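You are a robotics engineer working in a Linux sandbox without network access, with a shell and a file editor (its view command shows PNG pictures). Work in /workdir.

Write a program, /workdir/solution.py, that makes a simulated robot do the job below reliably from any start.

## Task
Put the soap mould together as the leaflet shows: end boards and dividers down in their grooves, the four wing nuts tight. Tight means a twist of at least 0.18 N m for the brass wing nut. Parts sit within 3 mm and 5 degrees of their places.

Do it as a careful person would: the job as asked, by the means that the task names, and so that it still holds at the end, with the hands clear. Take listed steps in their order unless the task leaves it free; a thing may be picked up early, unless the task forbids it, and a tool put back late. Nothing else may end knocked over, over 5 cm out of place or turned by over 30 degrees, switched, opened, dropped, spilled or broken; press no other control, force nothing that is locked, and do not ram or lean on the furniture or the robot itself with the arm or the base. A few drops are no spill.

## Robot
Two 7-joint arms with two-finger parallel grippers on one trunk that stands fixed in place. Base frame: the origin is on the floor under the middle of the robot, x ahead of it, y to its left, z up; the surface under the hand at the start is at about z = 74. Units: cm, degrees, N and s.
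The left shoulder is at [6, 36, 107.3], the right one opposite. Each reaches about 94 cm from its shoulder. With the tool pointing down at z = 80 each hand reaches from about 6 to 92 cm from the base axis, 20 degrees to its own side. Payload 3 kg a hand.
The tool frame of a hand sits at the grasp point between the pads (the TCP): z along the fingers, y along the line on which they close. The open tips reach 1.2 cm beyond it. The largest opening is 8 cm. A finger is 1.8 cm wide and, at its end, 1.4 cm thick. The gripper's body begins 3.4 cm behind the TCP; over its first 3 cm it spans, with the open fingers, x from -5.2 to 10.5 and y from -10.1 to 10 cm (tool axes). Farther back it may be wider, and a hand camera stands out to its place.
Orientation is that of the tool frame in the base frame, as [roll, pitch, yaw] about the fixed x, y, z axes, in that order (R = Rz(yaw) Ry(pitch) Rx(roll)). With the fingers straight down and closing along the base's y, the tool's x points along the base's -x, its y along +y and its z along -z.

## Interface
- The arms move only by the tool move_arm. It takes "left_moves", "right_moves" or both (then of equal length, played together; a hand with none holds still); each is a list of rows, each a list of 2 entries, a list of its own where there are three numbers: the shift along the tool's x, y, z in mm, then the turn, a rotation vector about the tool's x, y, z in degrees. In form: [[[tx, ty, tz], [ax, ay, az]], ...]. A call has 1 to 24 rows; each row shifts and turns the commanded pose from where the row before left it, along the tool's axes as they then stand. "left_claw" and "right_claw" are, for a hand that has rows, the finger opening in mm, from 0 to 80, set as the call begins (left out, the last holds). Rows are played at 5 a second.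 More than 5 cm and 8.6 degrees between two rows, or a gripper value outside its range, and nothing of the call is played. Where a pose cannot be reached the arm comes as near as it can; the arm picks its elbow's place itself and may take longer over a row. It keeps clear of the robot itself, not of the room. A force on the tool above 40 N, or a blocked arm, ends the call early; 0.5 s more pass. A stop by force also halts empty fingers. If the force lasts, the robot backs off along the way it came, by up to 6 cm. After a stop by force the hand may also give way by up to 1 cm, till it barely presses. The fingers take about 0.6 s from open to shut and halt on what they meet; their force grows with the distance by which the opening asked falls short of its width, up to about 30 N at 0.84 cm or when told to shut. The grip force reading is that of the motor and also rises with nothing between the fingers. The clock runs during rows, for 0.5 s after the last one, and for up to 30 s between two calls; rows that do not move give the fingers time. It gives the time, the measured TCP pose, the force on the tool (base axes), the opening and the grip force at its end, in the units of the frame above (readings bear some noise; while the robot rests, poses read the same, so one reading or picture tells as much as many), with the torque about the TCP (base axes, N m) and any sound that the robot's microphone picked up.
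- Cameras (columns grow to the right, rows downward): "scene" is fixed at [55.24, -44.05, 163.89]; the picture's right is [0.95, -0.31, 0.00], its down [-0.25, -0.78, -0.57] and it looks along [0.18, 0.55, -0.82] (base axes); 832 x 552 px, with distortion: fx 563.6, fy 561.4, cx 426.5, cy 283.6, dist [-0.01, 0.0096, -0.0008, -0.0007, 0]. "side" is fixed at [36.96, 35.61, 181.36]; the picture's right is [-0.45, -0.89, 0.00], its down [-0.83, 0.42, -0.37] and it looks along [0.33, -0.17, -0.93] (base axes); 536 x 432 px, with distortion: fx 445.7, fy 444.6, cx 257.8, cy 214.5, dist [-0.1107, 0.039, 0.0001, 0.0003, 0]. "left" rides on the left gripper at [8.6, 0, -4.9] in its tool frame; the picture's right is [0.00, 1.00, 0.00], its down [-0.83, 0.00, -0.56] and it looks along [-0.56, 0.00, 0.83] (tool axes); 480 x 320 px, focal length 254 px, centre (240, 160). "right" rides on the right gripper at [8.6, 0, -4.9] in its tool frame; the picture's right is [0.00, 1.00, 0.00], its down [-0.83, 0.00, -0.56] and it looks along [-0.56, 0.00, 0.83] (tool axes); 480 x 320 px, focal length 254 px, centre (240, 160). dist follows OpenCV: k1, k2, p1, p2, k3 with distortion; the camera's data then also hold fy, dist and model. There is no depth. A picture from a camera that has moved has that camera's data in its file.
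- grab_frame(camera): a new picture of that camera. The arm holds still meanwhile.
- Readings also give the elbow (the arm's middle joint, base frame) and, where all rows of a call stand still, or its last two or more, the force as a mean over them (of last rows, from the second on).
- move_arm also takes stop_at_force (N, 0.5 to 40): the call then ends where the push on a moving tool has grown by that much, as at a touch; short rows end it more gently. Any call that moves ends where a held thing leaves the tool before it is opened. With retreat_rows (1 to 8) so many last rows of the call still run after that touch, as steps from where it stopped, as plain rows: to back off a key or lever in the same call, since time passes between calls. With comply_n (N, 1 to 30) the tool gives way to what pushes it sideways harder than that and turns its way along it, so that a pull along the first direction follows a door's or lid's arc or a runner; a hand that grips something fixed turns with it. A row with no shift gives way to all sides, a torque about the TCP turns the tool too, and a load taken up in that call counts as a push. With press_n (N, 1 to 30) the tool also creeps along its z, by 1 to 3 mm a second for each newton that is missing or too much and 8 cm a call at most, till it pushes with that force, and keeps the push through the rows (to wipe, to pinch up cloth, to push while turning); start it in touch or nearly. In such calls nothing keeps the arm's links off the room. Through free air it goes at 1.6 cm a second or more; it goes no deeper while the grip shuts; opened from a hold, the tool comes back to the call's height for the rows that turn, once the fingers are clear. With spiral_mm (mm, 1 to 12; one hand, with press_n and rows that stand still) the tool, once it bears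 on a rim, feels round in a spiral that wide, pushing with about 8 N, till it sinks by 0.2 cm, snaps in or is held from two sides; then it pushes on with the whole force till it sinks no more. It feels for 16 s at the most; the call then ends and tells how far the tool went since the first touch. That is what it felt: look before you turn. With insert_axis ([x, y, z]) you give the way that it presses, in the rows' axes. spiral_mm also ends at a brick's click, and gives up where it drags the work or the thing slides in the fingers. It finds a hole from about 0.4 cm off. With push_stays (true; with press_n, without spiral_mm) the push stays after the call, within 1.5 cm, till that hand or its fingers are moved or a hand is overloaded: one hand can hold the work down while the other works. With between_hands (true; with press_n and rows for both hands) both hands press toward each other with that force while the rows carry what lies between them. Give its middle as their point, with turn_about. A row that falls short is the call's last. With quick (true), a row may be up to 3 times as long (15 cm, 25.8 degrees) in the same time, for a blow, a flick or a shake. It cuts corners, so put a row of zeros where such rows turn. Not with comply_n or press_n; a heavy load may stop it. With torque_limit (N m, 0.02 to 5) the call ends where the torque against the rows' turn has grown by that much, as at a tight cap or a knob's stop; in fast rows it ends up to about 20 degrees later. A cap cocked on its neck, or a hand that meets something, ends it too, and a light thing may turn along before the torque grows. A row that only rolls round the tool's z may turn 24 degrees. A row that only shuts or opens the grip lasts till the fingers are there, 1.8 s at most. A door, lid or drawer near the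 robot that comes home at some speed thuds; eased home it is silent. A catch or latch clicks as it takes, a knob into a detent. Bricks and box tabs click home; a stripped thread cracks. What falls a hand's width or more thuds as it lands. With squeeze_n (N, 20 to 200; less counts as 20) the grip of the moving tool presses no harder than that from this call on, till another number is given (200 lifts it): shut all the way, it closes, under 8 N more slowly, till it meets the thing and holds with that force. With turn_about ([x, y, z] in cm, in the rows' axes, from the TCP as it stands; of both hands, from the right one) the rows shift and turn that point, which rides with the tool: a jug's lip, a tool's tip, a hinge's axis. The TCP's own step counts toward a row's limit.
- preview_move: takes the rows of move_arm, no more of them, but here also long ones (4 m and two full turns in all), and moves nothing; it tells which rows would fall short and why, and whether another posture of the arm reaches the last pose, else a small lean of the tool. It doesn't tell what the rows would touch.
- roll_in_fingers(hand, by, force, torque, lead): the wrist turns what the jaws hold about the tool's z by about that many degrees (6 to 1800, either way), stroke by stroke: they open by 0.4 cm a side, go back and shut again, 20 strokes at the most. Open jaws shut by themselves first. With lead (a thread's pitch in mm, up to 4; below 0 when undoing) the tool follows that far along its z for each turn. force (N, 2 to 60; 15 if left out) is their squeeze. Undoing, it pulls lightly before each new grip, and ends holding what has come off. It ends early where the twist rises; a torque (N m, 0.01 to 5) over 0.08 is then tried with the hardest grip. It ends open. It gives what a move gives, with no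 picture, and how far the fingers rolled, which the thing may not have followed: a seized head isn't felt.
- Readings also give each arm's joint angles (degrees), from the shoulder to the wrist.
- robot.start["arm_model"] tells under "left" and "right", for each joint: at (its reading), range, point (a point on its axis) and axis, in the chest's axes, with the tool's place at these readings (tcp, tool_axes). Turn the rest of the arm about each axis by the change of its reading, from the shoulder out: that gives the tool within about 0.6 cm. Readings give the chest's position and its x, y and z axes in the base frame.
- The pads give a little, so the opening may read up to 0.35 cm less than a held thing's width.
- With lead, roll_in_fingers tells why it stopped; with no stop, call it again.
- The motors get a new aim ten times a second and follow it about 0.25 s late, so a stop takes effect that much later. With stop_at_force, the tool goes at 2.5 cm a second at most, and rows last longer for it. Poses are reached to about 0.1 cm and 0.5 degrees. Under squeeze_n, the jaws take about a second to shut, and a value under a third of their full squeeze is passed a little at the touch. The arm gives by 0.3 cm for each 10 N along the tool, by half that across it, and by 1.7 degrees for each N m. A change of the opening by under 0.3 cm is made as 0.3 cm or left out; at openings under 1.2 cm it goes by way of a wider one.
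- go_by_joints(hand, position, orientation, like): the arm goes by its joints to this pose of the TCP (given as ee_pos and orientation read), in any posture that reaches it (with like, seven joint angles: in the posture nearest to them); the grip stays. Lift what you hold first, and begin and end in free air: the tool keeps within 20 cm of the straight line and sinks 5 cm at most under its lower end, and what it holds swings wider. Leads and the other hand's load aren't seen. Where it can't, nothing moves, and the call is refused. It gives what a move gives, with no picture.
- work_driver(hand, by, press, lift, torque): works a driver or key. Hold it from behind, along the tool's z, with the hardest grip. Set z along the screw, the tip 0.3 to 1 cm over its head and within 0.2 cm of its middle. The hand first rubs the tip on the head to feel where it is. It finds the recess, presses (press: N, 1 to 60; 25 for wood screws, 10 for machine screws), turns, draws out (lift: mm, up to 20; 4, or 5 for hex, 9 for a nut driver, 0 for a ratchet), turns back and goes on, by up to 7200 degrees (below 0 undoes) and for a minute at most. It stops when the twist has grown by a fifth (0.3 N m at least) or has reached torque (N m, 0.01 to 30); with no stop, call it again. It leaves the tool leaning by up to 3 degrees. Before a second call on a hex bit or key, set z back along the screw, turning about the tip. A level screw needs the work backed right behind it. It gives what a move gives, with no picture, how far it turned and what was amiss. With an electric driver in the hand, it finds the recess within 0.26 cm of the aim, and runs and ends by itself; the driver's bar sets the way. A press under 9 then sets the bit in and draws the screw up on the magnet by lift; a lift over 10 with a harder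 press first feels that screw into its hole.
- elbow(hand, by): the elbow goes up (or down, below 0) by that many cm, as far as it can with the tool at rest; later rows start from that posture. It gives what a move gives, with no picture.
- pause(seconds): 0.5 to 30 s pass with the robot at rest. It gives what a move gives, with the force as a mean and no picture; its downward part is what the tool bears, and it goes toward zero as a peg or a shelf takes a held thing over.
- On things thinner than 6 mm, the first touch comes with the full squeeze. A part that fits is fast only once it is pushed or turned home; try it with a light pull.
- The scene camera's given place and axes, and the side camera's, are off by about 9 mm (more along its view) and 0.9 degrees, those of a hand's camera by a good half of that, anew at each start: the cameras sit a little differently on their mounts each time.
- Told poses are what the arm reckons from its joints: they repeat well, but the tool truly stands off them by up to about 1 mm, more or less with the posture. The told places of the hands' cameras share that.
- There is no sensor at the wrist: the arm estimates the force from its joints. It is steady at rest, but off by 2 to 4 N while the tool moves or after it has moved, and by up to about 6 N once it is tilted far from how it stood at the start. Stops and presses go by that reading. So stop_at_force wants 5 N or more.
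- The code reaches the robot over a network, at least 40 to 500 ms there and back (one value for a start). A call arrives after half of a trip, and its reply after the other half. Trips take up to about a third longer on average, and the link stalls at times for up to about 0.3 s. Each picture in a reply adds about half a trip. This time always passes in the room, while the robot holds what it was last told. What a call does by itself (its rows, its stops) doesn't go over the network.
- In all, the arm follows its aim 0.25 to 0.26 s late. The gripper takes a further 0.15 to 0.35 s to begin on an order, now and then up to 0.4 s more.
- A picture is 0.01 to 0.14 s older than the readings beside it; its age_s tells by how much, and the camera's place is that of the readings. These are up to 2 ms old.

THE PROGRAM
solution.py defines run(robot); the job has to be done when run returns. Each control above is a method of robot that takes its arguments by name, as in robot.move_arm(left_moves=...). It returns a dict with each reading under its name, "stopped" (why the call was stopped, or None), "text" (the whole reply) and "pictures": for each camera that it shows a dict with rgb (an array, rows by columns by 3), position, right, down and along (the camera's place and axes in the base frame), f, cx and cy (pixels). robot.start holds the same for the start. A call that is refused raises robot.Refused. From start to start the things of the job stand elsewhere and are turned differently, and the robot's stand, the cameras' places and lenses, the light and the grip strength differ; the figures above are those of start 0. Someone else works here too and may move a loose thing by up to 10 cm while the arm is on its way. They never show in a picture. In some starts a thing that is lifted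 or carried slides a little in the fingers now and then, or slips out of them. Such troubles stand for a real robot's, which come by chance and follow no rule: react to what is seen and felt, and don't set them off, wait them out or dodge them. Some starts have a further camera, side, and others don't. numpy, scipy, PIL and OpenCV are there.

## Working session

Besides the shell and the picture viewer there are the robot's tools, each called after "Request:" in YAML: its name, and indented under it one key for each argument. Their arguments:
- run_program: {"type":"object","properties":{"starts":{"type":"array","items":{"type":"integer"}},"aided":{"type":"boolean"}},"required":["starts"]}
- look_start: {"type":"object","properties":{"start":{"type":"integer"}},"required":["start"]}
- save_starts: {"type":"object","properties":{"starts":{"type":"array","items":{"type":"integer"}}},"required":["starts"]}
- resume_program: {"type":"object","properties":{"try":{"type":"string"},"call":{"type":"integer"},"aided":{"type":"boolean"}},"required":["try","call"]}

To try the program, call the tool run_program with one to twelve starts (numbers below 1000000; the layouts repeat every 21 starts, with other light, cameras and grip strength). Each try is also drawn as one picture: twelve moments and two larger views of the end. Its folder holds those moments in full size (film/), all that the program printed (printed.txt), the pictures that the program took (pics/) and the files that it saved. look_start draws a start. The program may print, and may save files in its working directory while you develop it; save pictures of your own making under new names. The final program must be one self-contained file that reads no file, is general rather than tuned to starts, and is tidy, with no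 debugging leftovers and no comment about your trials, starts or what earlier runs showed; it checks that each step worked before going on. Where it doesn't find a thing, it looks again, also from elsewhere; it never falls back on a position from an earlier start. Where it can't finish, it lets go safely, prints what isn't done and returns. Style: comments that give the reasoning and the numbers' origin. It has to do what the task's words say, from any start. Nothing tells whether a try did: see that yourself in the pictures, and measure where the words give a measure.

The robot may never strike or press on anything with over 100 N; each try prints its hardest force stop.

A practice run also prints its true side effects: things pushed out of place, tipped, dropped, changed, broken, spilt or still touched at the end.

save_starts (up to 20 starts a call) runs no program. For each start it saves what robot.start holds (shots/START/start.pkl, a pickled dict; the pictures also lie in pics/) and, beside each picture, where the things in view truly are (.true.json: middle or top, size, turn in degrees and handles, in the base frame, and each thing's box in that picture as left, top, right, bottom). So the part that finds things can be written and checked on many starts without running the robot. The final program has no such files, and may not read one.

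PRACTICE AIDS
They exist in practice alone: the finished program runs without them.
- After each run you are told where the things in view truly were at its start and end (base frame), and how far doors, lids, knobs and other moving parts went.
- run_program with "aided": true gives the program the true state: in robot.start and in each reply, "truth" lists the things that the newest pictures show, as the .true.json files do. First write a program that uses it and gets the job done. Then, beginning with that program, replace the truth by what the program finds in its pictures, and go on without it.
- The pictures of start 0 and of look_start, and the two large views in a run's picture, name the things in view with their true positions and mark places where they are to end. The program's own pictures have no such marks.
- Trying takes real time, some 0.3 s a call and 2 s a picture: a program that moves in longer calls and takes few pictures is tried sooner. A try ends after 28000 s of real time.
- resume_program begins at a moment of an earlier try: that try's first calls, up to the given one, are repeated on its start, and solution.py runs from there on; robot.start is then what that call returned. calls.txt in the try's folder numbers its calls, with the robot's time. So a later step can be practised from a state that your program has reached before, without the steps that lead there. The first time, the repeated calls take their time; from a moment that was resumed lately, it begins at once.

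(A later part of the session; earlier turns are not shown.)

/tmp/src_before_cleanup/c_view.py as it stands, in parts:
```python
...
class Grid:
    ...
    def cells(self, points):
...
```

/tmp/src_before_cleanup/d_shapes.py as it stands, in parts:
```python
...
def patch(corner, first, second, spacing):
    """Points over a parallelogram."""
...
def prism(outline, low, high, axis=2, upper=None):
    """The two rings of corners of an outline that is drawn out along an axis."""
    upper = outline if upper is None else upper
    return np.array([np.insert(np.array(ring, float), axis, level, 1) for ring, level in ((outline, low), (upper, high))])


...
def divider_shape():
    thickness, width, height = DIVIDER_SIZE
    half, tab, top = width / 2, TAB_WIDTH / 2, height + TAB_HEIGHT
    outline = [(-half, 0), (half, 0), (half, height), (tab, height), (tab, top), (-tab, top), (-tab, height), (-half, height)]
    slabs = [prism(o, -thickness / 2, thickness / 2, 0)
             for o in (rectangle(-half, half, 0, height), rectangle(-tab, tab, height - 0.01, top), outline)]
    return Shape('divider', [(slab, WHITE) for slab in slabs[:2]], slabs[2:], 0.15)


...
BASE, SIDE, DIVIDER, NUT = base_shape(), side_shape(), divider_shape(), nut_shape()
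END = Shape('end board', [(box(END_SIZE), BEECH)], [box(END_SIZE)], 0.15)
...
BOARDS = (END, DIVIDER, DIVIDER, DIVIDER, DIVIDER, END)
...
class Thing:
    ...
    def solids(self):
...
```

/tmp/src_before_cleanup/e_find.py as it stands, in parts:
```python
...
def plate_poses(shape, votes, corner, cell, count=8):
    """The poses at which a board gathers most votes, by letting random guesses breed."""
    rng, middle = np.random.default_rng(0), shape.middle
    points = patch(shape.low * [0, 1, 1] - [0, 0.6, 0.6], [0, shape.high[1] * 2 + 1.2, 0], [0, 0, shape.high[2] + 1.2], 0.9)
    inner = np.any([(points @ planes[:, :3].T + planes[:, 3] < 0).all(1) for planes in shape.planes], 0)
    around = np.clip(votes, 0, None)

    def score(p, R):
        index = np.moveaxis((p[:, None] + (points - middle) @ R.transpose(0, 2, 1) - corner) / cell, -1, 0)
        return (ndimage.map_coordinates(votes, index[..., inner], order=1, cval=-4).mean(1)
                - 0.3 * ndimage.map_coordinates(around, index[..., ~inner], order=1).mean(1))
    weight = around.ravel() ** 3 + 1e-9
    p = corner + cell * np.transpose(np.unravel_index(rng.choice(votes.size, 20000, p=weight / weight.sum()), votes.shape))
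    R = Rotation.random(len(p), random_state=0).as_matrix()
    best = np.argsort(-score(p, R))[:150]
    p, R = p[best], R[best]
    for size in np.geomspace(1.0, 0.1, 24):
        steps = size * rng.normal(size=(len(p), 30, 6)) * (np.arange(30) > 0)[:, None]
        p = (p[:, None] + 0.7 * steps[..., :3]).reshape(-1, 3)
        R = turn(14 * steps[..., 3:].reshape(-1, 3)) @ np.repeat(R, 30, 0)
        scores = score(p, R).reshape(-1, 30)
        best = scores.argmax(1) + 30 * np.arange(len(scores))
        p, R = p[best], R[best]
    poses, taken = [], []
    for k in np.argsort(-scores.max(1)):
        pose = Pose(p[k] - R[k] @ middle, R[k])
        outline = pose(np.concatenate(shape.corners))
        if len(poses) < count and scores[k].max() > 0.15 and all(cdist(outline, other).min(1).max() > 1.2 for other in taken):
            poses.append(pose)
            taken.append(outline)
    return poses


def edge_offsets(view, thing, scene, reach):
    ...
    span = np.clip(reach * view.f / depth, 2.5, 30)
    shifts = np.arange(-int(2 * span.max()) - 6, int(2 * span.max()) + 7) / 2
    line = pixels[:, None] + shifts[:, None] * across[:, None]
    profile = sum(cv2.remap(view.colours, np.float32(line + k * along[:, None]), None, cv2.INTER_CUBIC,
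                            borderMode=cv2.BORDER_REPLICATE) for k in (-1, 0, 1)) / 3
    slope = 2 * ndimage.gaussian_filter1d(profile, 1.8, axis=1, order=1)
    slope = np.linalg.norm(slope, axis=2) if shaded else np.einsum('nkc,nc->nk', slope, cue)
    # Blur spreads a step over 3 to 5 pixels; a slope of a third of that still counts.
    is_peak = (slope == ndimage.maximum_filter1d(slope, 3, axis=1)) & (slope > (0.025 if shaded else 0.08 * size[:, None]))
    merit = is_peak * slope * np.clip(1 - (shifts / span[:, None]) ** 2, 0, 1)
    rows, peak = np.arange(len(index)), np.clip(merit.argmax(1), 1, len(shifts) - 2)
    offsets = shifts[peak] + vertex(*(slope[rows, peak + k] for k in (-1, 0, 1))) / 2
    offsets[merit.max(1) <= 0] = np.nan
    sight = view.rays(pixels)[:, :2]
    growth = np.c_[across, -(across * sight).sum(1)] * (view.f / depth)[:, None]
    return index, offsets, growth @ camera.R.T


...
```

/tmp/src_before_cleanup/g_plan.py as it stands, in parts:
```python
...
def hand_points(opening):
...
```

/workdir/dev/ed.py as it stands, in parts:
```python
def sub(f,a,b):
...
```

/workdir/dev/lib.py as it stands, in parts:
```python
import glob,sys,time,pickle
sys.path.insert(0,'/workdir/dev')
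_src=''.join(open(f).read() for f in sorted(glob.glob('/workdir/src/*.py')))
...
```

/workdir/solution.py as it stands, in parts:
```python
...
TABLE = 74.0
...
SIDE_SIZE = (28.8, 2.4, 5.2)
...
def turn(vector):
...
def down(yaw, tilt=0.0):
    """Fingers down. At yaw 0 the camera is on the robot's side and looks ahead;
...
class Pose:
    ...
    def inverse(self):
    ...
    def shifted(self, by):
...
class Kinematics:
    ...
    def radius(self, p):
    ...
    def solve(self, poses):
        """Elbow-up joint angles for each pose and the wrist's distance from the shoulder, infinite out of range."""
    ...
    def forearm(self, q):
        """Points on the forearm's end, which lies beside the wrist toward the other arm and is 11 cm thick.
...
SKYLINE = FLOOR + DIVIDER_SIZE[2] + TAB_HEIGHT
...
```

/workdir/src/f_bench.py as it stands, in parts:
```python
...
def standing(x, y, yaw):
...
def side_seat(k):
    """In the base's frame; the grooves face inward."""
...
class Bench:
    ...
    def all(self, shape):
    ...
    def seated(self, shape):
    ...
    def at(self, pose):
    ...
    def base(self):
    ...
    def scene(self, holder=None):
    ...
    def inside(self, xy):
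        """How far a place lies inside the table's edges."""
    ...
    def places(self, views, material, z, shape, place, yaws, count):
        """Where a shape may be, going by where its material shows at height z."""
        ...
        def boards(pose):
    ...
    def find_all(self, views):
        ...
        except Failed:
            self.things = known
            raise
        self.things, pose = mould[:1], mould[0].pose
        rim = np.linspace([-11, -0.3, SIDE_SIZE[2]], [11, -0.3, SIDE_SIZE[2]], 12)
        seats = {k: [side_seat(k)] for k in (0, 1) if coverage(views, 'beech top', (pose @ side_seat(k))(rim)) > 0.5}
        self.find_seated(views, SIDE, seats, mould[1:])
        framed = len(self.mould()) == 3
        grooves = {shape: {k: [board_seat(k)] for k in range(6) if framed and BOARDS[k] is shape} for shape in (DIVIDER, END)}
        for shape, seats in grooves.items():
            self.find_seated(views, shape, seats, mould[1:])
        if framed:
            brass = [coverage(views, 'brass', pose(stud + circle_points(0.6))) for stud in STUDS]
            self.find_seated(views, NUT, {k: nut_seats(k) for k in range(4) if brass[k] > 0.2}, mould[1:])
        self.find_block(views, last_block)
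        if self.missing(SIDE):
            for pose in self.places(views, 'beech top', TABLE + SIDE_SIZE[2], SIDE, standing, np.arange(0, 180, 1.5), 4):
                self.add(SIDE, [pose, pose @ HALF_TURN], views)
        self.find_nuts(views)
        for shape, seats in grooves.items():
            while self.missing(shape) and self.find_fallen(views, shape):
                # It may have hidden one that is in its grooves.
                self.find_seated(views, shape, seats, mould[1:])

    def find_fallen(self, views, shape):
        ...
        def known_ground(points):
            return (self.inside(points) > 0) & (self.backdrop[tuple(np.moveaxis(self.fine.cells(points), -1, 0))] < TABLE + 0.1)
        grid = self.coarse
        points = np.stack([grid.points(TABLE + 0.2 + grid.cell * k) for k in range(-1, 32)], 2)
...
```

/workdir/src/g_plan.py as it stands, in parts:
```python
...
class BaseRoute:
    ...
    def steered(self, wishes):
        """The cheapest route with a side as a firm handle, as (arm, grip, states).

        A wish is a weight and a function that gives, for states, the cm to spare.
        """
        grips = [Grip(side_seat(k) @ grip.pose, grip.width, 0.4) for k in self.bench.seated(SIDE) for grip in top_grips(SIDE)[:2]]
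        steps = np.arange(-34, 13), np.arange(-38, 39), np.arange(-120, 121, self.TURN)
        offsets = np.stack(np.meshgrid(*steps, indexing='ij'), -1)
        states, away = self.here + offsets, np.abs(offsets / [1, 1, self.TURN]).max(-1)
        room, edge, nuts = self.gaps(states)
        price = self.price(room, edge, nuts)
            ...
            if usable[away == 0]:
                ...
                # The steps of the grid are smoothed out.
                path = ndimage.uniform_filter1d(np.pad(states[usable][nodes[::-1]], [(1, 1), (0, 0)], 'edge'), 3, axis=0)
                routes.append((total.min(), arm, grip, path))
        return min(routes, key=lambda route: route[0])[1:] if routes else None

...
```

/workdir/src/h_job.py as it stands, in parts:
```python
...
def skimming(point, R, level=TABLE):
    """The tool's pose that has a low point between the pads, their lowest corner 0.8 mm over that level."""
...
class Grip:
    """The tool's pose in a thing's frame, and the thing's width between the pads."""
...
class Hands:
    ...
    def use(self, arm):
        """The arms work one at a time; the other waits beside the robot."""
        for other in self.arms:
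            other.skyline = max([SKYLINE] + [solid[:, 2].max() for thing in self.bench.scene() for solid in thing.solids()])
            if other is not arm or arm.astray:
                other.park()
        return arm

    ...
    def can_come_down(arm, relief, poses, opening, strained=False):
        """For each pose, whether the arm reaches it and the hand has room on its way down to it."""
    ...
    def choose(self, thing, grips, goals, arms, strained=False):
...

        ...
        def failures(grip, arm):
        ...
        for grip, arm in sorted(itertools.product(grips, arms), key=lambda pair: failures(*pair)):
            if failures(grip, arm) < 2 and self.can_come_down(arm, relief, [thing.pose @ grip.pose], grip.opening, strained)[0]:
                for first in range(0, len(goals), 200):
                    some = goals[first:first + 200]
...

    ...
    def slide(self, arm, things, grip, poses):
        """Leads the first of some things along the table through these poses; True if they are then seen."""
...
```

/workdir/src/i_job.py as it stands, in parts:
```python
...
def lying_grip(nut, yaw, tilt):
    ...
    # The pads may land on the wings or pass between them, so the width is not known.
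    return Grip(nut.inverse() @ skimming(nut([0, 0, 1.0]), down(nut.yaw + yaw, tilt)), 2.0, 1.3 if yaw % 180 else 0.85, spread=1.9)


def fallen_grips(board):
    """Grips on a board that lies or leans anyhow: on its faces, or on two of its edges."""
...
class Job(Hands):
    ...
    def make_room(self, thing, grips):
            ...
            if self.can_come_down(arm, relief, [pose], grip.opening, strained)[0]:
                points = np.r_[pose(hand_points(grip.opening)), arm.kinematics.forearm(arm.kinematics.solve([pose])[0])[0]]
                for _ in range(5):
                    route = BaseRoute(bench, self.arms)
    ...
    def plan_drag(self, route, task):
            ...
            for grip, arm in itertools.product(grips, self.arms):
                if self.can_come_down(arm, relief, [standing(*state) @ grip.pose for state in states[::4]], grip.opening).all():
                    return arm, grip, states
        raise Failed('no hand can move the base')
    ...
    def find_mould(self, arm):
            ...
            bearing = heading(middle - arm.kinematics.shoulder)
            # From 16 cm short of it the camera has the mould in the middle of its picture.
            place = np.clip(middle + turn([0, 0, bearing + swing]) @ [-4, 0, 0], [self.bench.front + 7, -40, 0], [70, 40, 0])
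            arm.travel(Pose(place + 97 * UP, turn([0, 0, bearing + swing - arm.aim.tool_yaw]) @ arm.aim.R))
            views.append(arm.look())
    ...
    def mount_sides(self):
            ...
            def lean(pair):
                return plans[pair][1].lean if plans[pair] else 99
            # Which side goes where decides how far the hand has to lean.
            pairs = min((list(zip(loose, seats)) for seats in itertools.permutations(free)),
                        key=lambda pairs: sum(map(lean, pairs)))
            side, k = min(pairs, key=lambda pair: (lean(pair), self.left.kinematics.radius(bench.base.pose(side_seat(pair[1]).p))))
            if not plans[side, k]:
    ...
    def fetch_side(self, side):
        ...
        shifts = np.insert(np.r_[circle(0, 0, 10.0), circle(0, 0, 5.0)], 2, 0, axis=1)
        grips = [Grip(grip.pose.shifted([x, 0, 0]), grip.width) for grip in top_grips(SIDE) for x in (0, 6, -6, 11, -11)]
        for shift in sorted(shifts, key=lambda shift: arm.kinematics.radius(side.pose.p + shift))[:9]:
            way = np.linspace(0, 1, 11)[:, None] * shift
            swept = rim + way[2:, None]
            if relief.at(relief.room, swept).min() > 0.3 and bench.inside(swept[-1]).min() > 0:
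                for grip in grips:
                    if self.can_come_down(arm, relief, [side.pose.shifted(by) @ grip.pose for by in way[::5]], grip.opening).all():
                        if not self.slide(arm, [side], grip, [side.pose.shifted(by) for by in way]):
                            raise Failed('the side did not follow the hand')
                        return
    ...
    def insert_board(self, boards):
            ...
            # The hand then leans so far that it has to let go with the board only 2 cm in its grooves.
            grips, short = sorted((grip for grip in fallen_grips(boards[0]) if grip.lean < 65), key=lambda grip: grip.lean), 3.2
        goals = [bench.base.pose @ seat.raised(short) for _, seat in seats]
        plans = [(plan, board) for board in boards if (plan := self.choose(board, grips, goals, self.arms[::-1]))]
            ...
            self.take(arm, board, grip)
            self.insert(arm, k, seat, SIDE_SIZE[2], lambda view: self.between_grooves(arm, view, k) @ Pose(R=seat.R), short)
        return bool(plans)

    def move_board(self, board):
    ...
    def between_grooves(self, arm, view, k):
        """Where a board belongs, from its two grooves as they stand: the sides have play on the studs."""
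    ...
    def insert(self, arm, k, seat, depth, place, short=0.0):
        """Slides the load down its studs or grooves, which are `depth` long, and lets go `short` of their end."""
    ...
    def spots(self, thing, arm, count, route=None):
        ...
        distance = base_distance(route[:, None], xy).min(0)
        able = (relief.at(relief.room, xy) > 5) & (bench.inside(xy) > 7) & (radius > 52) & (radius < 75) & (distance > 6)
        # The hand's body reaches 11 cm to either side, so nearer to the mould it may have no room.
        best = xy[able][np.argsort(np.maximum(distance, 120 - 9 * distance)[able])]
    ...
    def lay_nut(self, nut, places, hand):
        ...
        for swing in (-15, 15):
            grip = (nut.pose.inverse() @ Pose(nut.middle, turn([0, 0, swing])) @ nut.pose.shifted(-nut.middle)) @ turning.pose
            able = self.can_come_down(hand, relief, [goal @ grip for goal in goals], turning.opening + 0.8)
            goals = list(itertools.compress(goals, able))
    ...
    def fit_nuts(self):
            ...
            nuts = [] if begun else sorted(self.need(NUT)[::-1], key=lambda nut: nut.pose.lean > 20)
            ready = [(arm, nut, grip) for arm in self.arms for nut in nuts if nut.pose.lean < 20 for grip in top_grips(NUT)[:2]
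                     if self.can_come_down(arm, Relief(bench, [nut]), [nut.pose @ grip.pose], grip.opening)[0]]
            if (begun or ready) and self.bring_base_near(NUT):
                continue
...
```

```bash
cd /workdir && python3 - <<'E'
import sys; sys.path.insert(0,'/workdir/dev')
from ed import *
sub('d_shapes.py',"""    return np.array([np.insert(np.array(ring, float), axis, level, 1) for ring, level in ((outline, low), (upper, high))])""",
"""    return np.array([np.insert(np.array(ring, float), axis, level, 1)
                     for ring, level in ((outline, low), (upper, high))])""")
sub('d_shapes.py',"""(tab, height), (tab, top), (-tab, top), (-tab, height), (-half, height)]""",
"""(tab, height),
               (tab, top), (-tab, top), (-tab, height), (-half, height)]""")
sub('e_find.py',"""    points = patch(shape.low * [0, 1, 1] - [0, 0.6, 0.6], [0, shape.high[1] * 2 + 1.2, 0], [0, 0, shape.high[2] + 1.2], 0.9)
""","""    _, width, height = shape.high - shape.low + 1.2
    points = patch([0, -width / 2, -0.6], [0, width, 0], [0, 0, height], 0.9)
""")
sub('e_find.py',"""    p = corner + cell * np.transpose(np.unravel_index(rng.choice(votes.size, 20000, p=weight / weight.sum()), votes.shape))
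""","""    drawn = rng.choice(votes.size, 20000, p=weight / weight.sum())
    p = corner + cell * np.transpose(np.unravel_index(drawn, votes.shape))
""")
sub('e_find.py',"""        if len(poses) < count and scores[k].max() > 0.15 and all(cdist(outline, other).min(1).max() > 1.2 for other in taken):
""","""        distinct = all(cdist(outline, other).min(1).max() > 1.2 for other in taken)
        if distinct and len(poses) < count and scores[k].max() > 0.15:
""")
sub('e_find.py',"""    is_peak = (slope == ndimage.maximum_filter1d(slope, 3, axis=1)) & (slope > (0.025 if shaded else 0.08 * size[:, None]))
""","""    least = 0.025 if shaded else 0.08 * size[:, None]
    is_peak = (slope == ndimage.maximum_filter1d(slope, 3, axis=1)) & (slope > least)
""")
sub('f_bench.py',"""if framed and BOARDS[k] is shape} for shape in (DIVIDER, END)}""","""if framed and BOARDS[k] is shape}
                   for shape in (DIVIDER, END)}""")
sub('f_bench.py',"""            for pose in self.places(views, 'beech top', TABLE + SIDE_SIZE[2], SIDE, standing, np.arange(0, 180, 1.5), 4):
""","""            yaws = np.arange(0, 180, 1.5)
            for pose in self.places(views, 'beech top', TABLE + SIDE_SIZE[2], SIDE, standing, yaws, 4):
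""")
sub('f_bench.py',"""            return (self.inside(points) > 0) & (self.backdrop[tuple(np.moveaxis(self.fine.cells(points), -1, 0))] < TABLE + 0.1)
""","""            backdrop = self.backdrop[tuple(np.moveaxis(self.fine.cells(points), -1, 0))]
            return (self.inside(points) > 0) & (backdrop < TABLE + 0.1)
""")
sub('g_plan.py',"""grip.width, 0.4) for k in self.bench.seated(SIDE) for grip""","""grip.width, 0.4)
                 for k in self.bench.seated(SIDE) for grip""")
sub('g_plan.py',"""                path = ndimage.uniform_filter1d(np.pad(states[usable][nodes[::-1]], [(1, 1), (0, 0)], 'edge'), 3, axis=0)
                routes.append((total.min(), arm, grip, path))
""","""                path = np.pad(states[usable][nodes[::-1]], [(1, 1), (0, 0)], 'edge')
                routes.append((total.min(), arm, grip, ndimage.uniform_filter1d(path, 3, axis=0)))
""")
sub('h_job.py',"""        for other in self.arms:
            other.skyline = max([SKYLINE] + [solid[:, 2].max() for thing in self.bench.scene() for solid in thing.solids()])
""","""        tops = [solid[:, 2].max() for thing in self.bench.scene() for solid in thing.solids()]
        for other in self.arms:
            other.skyline = max([SKYLINE] + tops)
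""")
sub('h_job.py',"""            if failures(grip, arm) < 2 and self.can_come_down(arm, relief, [thing.pose @ grip.pose], grip.opening, strained)[0]:
""","""            tool = thing.pose @ grip.pose
            if failures(grip, arm) < 2 and self.can_come_down(arm, relief, [tool], grip.opening, strained)[0]:
""")
sub('i_job.py',"""    return Grip(nut.inverse() @ skimming(nut([0, 0, 1.0]), down(nut.yaw + yaw, tilt)), 2.0, 1.3 if yaw % 180 else 0.85, spread=1.9)
""","""    tool = skimming(nut([0, 0, 1.0]), down(nut.yaw + yaw, tilt))
    return Grip(nut.inverse() @ tool, 2.0, 1.3 if yaw % 180 else 0.85, spread=1.9)
""")
sub('i_job.py',"""                points = np.r_[pose(hand_points(grip.opening)), arm.kinematics.forearm(arm.kinematics.solve([pose])[0])[0]]
""","""                joints, _ = arm.kinematics.solve([pose])
                points = np.r_[pose(hand_points(grip.opening)), arm.kinematics.forearm(joints)[0]]
""")
sub('i_job.py',"""                if self.can_come_down(arm, relief, [standing(*state) @ grip.pose for state in states[::4]], grip.opening).all():
""","""                poses = [standing(*state) @ grip.pose for state in states[::4]]
                if self.can_come_down(arm, relief, poses, grip.opening).all():
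""")
sub('i_job.py',"""            # From 16 cm short of it the camera has the mould in the middle of its picture.
            place = np.clip(middle + turn([0, 0, bearing + swing]) @ [-4, 0, 0], [self.bench.front + 7, -40, 0], [70, 40, 0])
""","""            # With the TCP 4 cm short of it, the camera has the mould in its picture ahead of the fingers.
            place = middle + turn([0, 0, bearing + swing]) @ [-4, 0, 0]
            place = np.clip(place, [self.bench.front + 7, -40, 0], [70, 40, 0])
""")
sub('i_job.py',"""                return plans[pair][1].lean if plans[pair] else 99
""","""                return plans[pair][1].lean if plans[pair] else 99

            def distance(pair):
                return self.left.kinematics.radius(bench.base.pose(side_seat(pair[1]).p))
""")
sub('i_job.py',"""(lean(pair), self.left.kinematics.radius(bench.base.pose(side_seat(pair[1]).p))))""","""(lean(pair), distance(pair)))""")
sub('i_job.py',"""        grips = [Grip(grip.pose.shifted([x, 0, 0]), grip.width) for grip in top_grips(SIDE) for x in (0, 6, -6, 11, -11)]
""","""        grips = [Grip(grip.pose.shifted([x, 0, 0]), grip.width)
                 for grip in top_grips(SIDE) for x in (0, 6, -6, 11, -11)]
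""")
sub('i_job.py',"""                for grip in grips:
                    if self.can_come_down(arm, relief, [side.pose.shifted(by) @ grip.pose for by in way[::5]], grip.opening).all():
                        if not self.slide(arm, [side], grip, [side.pose.shifted(by) for by in way]):
""","""                poses = [side.pose.shifted(by) for by in way]
                for grip in grips:
                    if self.can_come_down(arm, relief, [pose @ grip.pose for pose in poses[::5]], grip.opening).all():
                        if not self.slide(arm, [side], grip, poses):
""")
sub('i_job.py',"""            grips, short = sorted((grip for grip in fallen_grips(boards[0]) if grip.lean < 65), key=lambda grip: grip.lean), 3.2
""","""            grips = sorted((grip for grip in fallen_grips(boards[0]) if grip.lean < 65), key=lambda grip: grip.lean)
            short = 3.2
""")
sub('i_job.py',"""            self.insert(arm, k, seat, SIDE_SIZE[2], lambda view: self.between_grooves(arm, view, k) @ Pose(R=seat.R), short)
""","""            self.insert(arm, k, seat, SIDE_SIZE[2],
                        lambda view: self.between_grooves(arm, view, k) @ Pose(R=seat.R), short)
""")
sub('i_job.py',"""        able = (relief.at(relief.room, xy) > 5) & (bench.inside(xy) > 7) & (radius > 52) & (radius < 75) & (distance > 6)
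""","""        bare = (relief.at(relief.room, xy) > 5) & (bench.inside(xy) > 7) & (distance > 6)
        able = bare & (radius > 52) & (radius < 75)
""")
sub('i_job.py',"""            grip = (nut.pose.inverse() @ Pose(nut.middle, turn([0, 0, swing])) @ nut.pose.shifted(-nut.middle)) @ turning.pose
""","""            turned = Pose(nut.middle, turn([0, 0, swing])) @ nut.pose.shifted(-nut.middle)
            grip = nut.pose.inverse() @ turned @ turning.pose
""")
sub('i_job.py',"""for nut in nuts if nut.pose.lean < 20 for grip in top_grips(NUT)[:2]
""","""for nut in nuts if nut.pose.lean < 20
                     for grip in top_grips(NUT)[:2]
""")
E
grep -n '.\{121,\}' src/*.py | grep -v '# DEV$'; dev/build.sh dev/x2.py; python3 -m pyflakes solution.py 2>/dev/null | head; cat src/c_view.py
```

```text
# ---------------------------------------------------------------- pictures
MATERIALS = ('beech top', 'board top', 'brass', 'filled')


class Camera:
    """What differs from start to start in a hand camera: its seat and its colour cast."""

    def __init__(self):
        self.offset, self.seated = Pose(), False
        self.white = np.ones(3, np.float32)

    def calibrate(self, views):
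        """Finds the seat at which the table's grain lines up between the views.

        Returns the number of patches that then agree to a pixel.
        """
        # Most of what the views show is the grey table.
        colour = np.median(np.concatenate([v.rgb[v.over_table()] for v in views]), 0)
        self.white = (colour / colour.mean()).astype(np.float32)
        origins, axes = np.array([v.told.p for v in views]), np.array([v.told.R for v in views])
        x = np.zeros(6)
        # The seat is off by up to 1.5 cm, so two views differ by up to 3 cm at first.
        for reach, scales in ((3.0, (8.0, 3.0, 1.0)), (0.5, (1.0, 0.5)), (0.4, (0.5,))):
            index, rays = self.matches(views, reach)
            if len(index) < 30:
                return 0

            def misfit(x):
                origin = origins[index] + axes[index] @ x[:3]
                ray = np.einsum('nkij,nkj->nki', axes[index], rays @ turn(x[3:]).T)
                depth = (TABLE - origin[..., 2]) / ray[..., 2]
                hit = origin + depth[..., None] * ray
                return (hit[:, 0, :2] - hit[:, 1, :2]) * views[0].f / depth.mean(1, keepdims=True)

            for scale in np.repeat(scales, 3):
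                weight = 1 / (1 + (misfit(x) ** 2).sum(1, keepdims=True) / scale ** 2)
                x = least_squares(lambda x: (weight * misfit(x)).ravel(), x, max_nfev=3).x
            self.offset = Pose(x[:3], turn(x[3:]))
        self.seated = True
        for view in views:
            del view.clear
        return int((np.linalg.norm(misfit(x), axis=1) < 1.0).sum())

    @staticmethod
    def matches(views, reach, cell=0.125, patch=40):
        """Pairs of views and the two rays on which they see one patch of bare table."""
        grid = Grid(cell)
        grains = []
        for view in views:
            bare = cv2.erode(np.float32(is_grey(view.colours) & view.clear), np.ones((7, 7)))
            grey = np.log(view.colours.mean(2) + 0.06) * bare
            fine, coarse = (cv2.GaussianBlur(grey, (0, 0), s) / (cv2.GaussianBlur(bare, (0, 0), s) + 1e-4)
                            for s in (0.8, 5.0))
            grain = np.dstack([np.clip(fine - coarse, -0.05, 0.05) * bare, bare])
            grains.append(view.sample(grain, grid.points(TABLE)))
        pad = int(reach / cell)
        index, rays = [], []
        for row in range(pad, grid.shape[0] - patch - pad, patch):
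            for column in range(pad, grid.shape[1] - patch - pad, patch):
                inner = np.s_[row:row + patch, column:column + patch]
                outer = np.s_[row - pad:row + patch + pad, column - pad:column + patch + pad]
                middle = grid.point(np.array([row, column]) + (patch - 1) / 2, TABLE)
                seeing = [k for k, grain in enumerate(grains) if grain[inner][..., 1].mean() > 0.7]
                for i, j in itertools.combinations(seeing, 2):
                    score = cv2.matchTemplate(grains[j][outer][..., 0], grains[i][inner][..., 0],
                                              cv2.TM_CCOEFF_NORMED)
                    peak = np.array(np.unravel_index(score.argmax(), score.shape))
                    if score.max() < 0.2 or peak.min() == 0 or peak.max() == 2 * pad:
                        continue
                    r, c = peak
                    shift = peak - pad + [vertex(*score[r - 1:r + 2, c]), vertex(*score[r, c - 1:c + 2])]
                    places = middle, middle + np.append(cell * shift, 0)
                    index.append((i, j))
                    rays.append([views[k].rays(views[k].project(p)) for k, p in zip((i, j), places)])
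        return np.array(index), np.array(rays)


def is_grey(colours):
    red, _, blue = np.moveaxis(cv2.GaussianBlur(colours, (0, 0), 1.5), -1, 0)
    return (np.abs(red - blue) < 0.06 * (red + blue)) & (red > 0.3 * np.median(red))


def ramp(values, zero, one):
    return np.clip((values - zero) / (one - zero), 0, 1)


def vertex(before, at, after):
    """Where the parabola through three samples peaks, from the middle one."""
    return 0.5 * (after - before) / np.maximum(2 * at - before - after, 1e-9)


class Grid:
    """Cells over the table; rows run along x and columns along y."""

    LOW, HIGH = np.array([46.0, -62.0]), np.array([112.0, 88.0])

    def __init__(self, cell):
        self.cell = cell
        self.shape = tuple(((self.HIGH - self.LOW) / cell).astype(int))
        self.xy = self.LOW + cell * np.moveaxis(np.indices(self.shape, np.float32), 0, -1)

    def point(self, index, z):
        return np.append(self.LOW + self.cell * np.asarray(index), z)

    def cells(self, points):
        return np.clip(np.round((points[..., :2] - self.LOW) / self.cell), 0, np.array(self.shape) - 1).astype(np.int32)

    def points(self, z):
        return np.dstack([self.xy, np.full(self.shape, z)])


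def finger_solids(opening):
    """Corner points, in the tool frame, of each finger's pad and of its link."""
    pad = [(0.0, 1.25), (1.4, 1.25), (0.0, -0.75), (1.55, -0.75)]
    link = [(0.8, -0.6), (1.6, -0.6), (1.9, -3.5), (3.6, -3.5)]
    return [np.array([[x, side * (opening / 2 + y), z] for x in (-0.95, 0.95) for y, z in outline])
            for side in (1, -1) for outline in (pad, link)]


class View:
    def __init__(self, picture, camera, opening):
        self.rgb, self.camera, self.opening = picture['rgb'], camera, opening
        u, _, vt = np.linalg.svd(np.array([picture['right'], picture['down'], picture['along']]).T)
        self.told = Pose(picture['position'], u @ vt)
        self.tool = self.told @ MOUNT.inverse()
        self.f = picture['f']
        # OpenCV counts from the middle of the first pixel.
        self.centre = np.array([picture['cx'], picture['cy']]) - 0.5
        self.size = np.array(self.rgb.shape[1::-1])

    @property
    def pose(self):
        return self.told @ self.camera.offset

    def rays(self, pixels):
        return np.concatenate([(pixels - self.centre) / self.f, np.ones(pixels.shape[:-1] + (1,))], -1)

    def on_plane(self, rays, z):
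        pose = self.pose
        rays = rays @ pose.R.T
        return pose.p + rays * ((z - pose.p[2]) / np.minimum(rays[..., 2:], -1e-3))

    def project(self, points):
        local = self.pose.inverse()(points)
        return self.centre + self.f * local[..., :2] / np.maximum(local[..., 2:], 0.5)

    def sample(self, image, points):
        """The image's values at a 2D array of places; zero outside the picture."""
        return cv2.remap(image, self.project(points).astype(np.float32), None, cv2.INTER_LINEAR)

    @cached_property
    def colours(self):
        """White-balanced, with the bare table at 1 whatever the exposure."""
        colours = self.rgb / self.camera.white
        table = colours[is_grey(colours) & self.over_table()]
        # The exposure puts the table at 100 to 180; 130 stands in where little of it shows.
        return colours / np.float32(np.median(table) if len(table) > 3000 else 130)

    @cached_property
    def materials(self):
        """For each pixel, how surely it shows each of MATERIALS; and last, whether it is clear."""
        colours = cv2.GaussianBlur(self.colours, (0, 0), 0.7)
        red, green, blue = np.moveaxis(colours, -1, 0)
        # The limits lie between the ranges measured on the parts: yellow is 0 on the table,
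        # 0.06 to 0.18 on walnut, 0.2 to 0.28 on beech and over 0.3 on brass.
        light, yellow, warm = colours.mean(2), (green - blue) / (red + 0.1), (red - green) / (red + 0.1)
        beech_top = ramp(light, 0.85, 1.05) * ramp(yellow, 0.1, 0.16) * ramp(yellow, 0.38, 0.32)
        board_top = np.maximum(beech_top, ramp(light, 1.15, 1.5))
        brass = ramp(yellow, 0.17, 0.31)
        filled = np.maximum(ramp(warm, 0.05, 0.12), ramp(light, 1.25, 1.45))
        return np.dstack([beech_top, board_top, brass, filled, np.ones_like(red)]) * self.clear[..., None]

    def over_table(self):
        """The pixels that point at the middle of the table, in front of the leaflet."""
        pixels = np.stack(np.meshgrid(*map(np.arange, self.size)), -1)
        x, y, _ = np.moveaxis(self.on_plane(self.rays(pixels), TABLE), -1, 0)
        return self.clear & (x > 62) & (x < 93) & (y > -48) & (y < 62)

    @cached_property
    def clear(self):
        """The pixels that the fingers leave free."""
        mask = np.ones(self.rgb.shape[:2], np.uint8)
        for corners in finger_solids(self.opening):
            outline = cv2.convexHull(np.round(self.project(self.tool(corners))).astype(np.int32))
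            cv2.fillConvexPoly(mask, outline, 0)
        # Until the camera's seat is known, the fingers may stand 30 pixels off.
        return cv2.erode(mask, np.ones((5, 5) if self.camera.seated else (61, 61))) > 0
```

Request:
run_program:
  starts: [1003]

```text
start 1003: the program ran to its end; ended at 1683 s after 966 calls; force stops 0; side effects: none; picture: runs/049_start1003/film.png
truly, at the start (base frame, cm): mould base middle [76.2, 2.7, 77.8], turned 10.0 degrees; mould side middle [84.6, 34.7, 76.6], turned -13.0 degrees; mould side middle [74.0, 42.5, 76.6], turned 0.0 degrees; end board middle [61.1, -13.9, 77.4], turned -66.0 degrees; mould divider middle [62.7, -17.6, 78.3], turned -66.0 degrees; mould divider middle [64.4, -21.2, 78.3], turned -66.0 degrees; mould divider middle [66.0, -24.8, 78.3], turned -66.0 degrees; mould divider middle [67.7, -28.5, 78.3], turned -66.0 degrees; end board middle [69.3, -32.1, 77.4], turned -66.0 degrees; brass wing nut middle [82.2, 47.9, 74.6], turned -75.0 degrees; brass wing nut middle [84.6, 16.3, 74.6], turned 62.0 degrees; brass wing nut middle [61.7, 16.5, 74.6], turned 55.0 degrees; brass wing nut middle [79.4, 24.3, 74.6], turned 99.0 degrees; slotted block middle [65.2, -23.0, 75.2], turned -66.0 degrees
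truly, at the end (base frame, cm): mould base middle [66.7, 10.1, 77.8], turned -94.0 degrees; mould side middle [71.4, 9.7, 78.4], turned 86.0 degrees; mould side middle [62.0, 10.5, 78.4], turned -94.0 degrees; end board middle [66.0, -0.2, 78.4], turned 86.0 degrees; mould divider middle [66.3, 4.1, 79.3], turned 86.0 degrees; mould divider middle [66.6, 8.1, 79.3], turned 86.0 degrees; mould divider middle [66.8, 12.1, 79.3], turned 86.0 degrees; mould divider middle [67.1, 16.1, 79.3], turned 86.0 degrees; end board middle [67.5, 20.4, 78.4], turned 86.0 degrees; brass wing nut middle [70.4, -3.0, 82.0], turned 19.0 degrees; brass wing nut middle [72.3, 22.5, 82.0], turned -108.0 degrees; brass wing nut middle [61.0, -2.3, 82.0], turned 75.0 degrees; brass wing nut middle [63.0, 23.2, 82.0], turned 69.0 degrees; slotted block middle [65.2, -23.0, 75.2], turned -66.0 degrees
Looking again: the wing nut is not where it was. (487)
Looking again: the wing nut is not where it was. (532)
Looking again: the wing nut is not where it was. (688)
The mould is together. (966)
```

```bash
cd /workdir && cat dev/lg dev/lm; grep -n '^==\|^survey\|Looking' runs/049_start1003/log.txt | sed -n '20,80p' | cut -c1-420
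```

```text
#!/bin/bash
# lg run from to : log lines between call numbers
awk -v a=$2 -v b=$3 '{ if ($1 ~ /^[0-9]+$/) n=$1; else if ($1=="==") n=$3; if (n>=a && n<=b) print }' /workdir/runs/$1/log.txt | grep -v "travel<survey\|^  add \|^  brass" | sed 's/ q\[[^]]*\]//; s/  */ /g; s/\[ /[/g; s/ \]/]/g; s/stopped in row/row/; s/travel</t</; s/move</m</' | cut -c1-${4:-170}
#!/bin/bash
# lm run : the move_board parts of a log
grep -v "travel<survey\|^  add \|^  base\|park<\|line_up" /workdir/runs/$1/log.txt | sed 's/ q\[[^]]*\]//; s/  */ /g; s/\[ /[/g; s/ \]/]/g; s/stopped in row/row/; s/travel</t</; s/move</m</' | awk '/== move_board/{f=1} /== insert /{f=0} /== survey/{f=0} f' | grep -v "m<close_on\|m<let_go\|grip<let_go\|m<release\|== take\|== let_go\|grip<release" | cut -c1-${2:-130}
265:== insert 182 t=268.3 ['right', 5]
310:== insert_boards 200 t=288.3 ['divider']
311:== insert_board 200 t=288.3 []
312:== take 200 t=288.3 ['right', 'divider']
320:== insert 206 t=299.5 ['right', 1]
357:== insert_board 222 t=318.3 []
358:== take 222 t=318.3 ['right', 'divider']
366:== insert 228 t=329.5 ['right', 2]
395:== insert_board 242 t=347.4 []
396:== take 242 t=347.4 ['right', 'divider']
404:== insert 248 t=358.6 ['right', 3]
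433:== insert_board 262 t=376.5 []
434:== take 262 t=376.5 ['right', 'divider']
442:== insert 268 t=387.4 ['right', 4]
471:== fit_nuts 282 t=405.2 []
472:== move_nut 282 t=405.2 ['wing nut']
473:== take 282 t=405.2 ['left', 'wing nut']
494:== move_nut 297 t=434.2 ['wing nut']
495:== take 297 t=434.2 ['left', 'wing nut']
517:== slide 315 t=460.0 ['left']
530:== move_nut 327 t=479.7 ['wing nut']
531:== move_nut 327 t=479.7 ['wing nut']
532:== take 327 t=479.7 ['left', 'wing nut']
552:== move_nut 341 t=503.0 ['wing nut']
553:== move_nut 341 t=503.0 ['wing nut']
554:== take 341 t=503.0 ['left', 'wing nut']
574:== move_nut 354 t=520.0 ['wing nut']
575:== move_nut 354 t=520.0 ['wing nut']
576:== take 354 t=520.0 ['left', 'wing nut']
596:== move_nut 367 t=536.8 ['wing nut']
597:== move_nut 367 t=536.8 ['wing nut']
598:== take 367 t=536.8 ['left', 'wing nut']
620:== take 384 t=561.8 ['left', 'wing nut']
627:== start_thread 390 t=571.5 ['left', 1]
654:== screw_down 407 t=592.0 ['left', 1]
712:== move_nut 455 t=725.8 ['wing nut']
713:== move_nut 455 t=725.8 ['wing nut']
714:== take 455 t=725.8 ['left', 'wing nut']
734:== move_nut 468 t=745.4 ['wing nut']
735:== move_nut 468 t=745.4 ['wing nut']
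736:== take 468 t=745.4 ['left', 'wing nut']
758:== move_nut 485 t=771.1 ['wing nut']
759:== move_nut 485 t=771.1 ['wing nut']
760:== take 485 t=771.1 ['left', 'wing nut']
763:Looking again: the wing nut is not where it was.
764:== let_go 487 t=776.0 []
766:== survey 490 t=778.5 [0]
802:survey 529 took 6.7 [('base', None, [64.3, 11.3, 77.9]), ('side', 0, [59.8, 10.0, 78.4]), ('side', 1, [68.8, 12.6, 78.3]), ('divider', 1, [62.7, 17.0, 79.3]), ('divider', 2, [63.8, 13.2, 79.4]), ('divider', 3, [64.9, 9.4, 79.4]), ('divider', 4, [65.9, 5.5, 79.4]), ('end board', 0, [61.5, 21.1, 78.4]), ('end board', 5, [67.0, 1.4, 78.5]), ('wing nut', 1, [65.5, 24.8, 82.1]), ('slotted block', None, [65.1, -22.9, 7
803:== mount_sides 529 t=833.3 []
804:== insert_boards 529 t=833.3 ['end board']
805:== insert_boards 529 t=833.3 ['divider']
806:== fit_nuts 529 t=833.3 []
807:== take 529 t=833.3 ['left', 'wing nut']
810:Looking again: the wing nut is not where it was.
811:== let_go 532 t=846.6 []
813:== survey 535 t=848.9 [5]
851:survey 573 took 9.7 [('base', None, [64.3, 11.3, 78.0]), ('side', 0, [59.8, 10.1, 78.4]), ('side', 1, [68.8, 12.6, 78.4]), ('divider', 1, [62.7, 17.0, 79.4]), ('divider', 2, [63.8, 13.2, 79.4]), ('divider', 3, [64.8, 9.4, 79.4]), ('divider', 4, [65.9, 5.5, 79.4]), ('end board', 0, [61.5, 21.1, 78.4]), ('end board', 5, [67.0, 1.4, 78.5]), ('wing nut', 1, [65.5, 24.8, 82.1]), ('slotted block', None, [65.1, -22.9, 7
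852:== mount_sides 573 t=903.5 []
853:== insert_boards 573 t=903.5 ['end board']
854:== insert_boards 573 t=903.5 ['divider']
855:== fit_nuts 573 t=903.5 []
```

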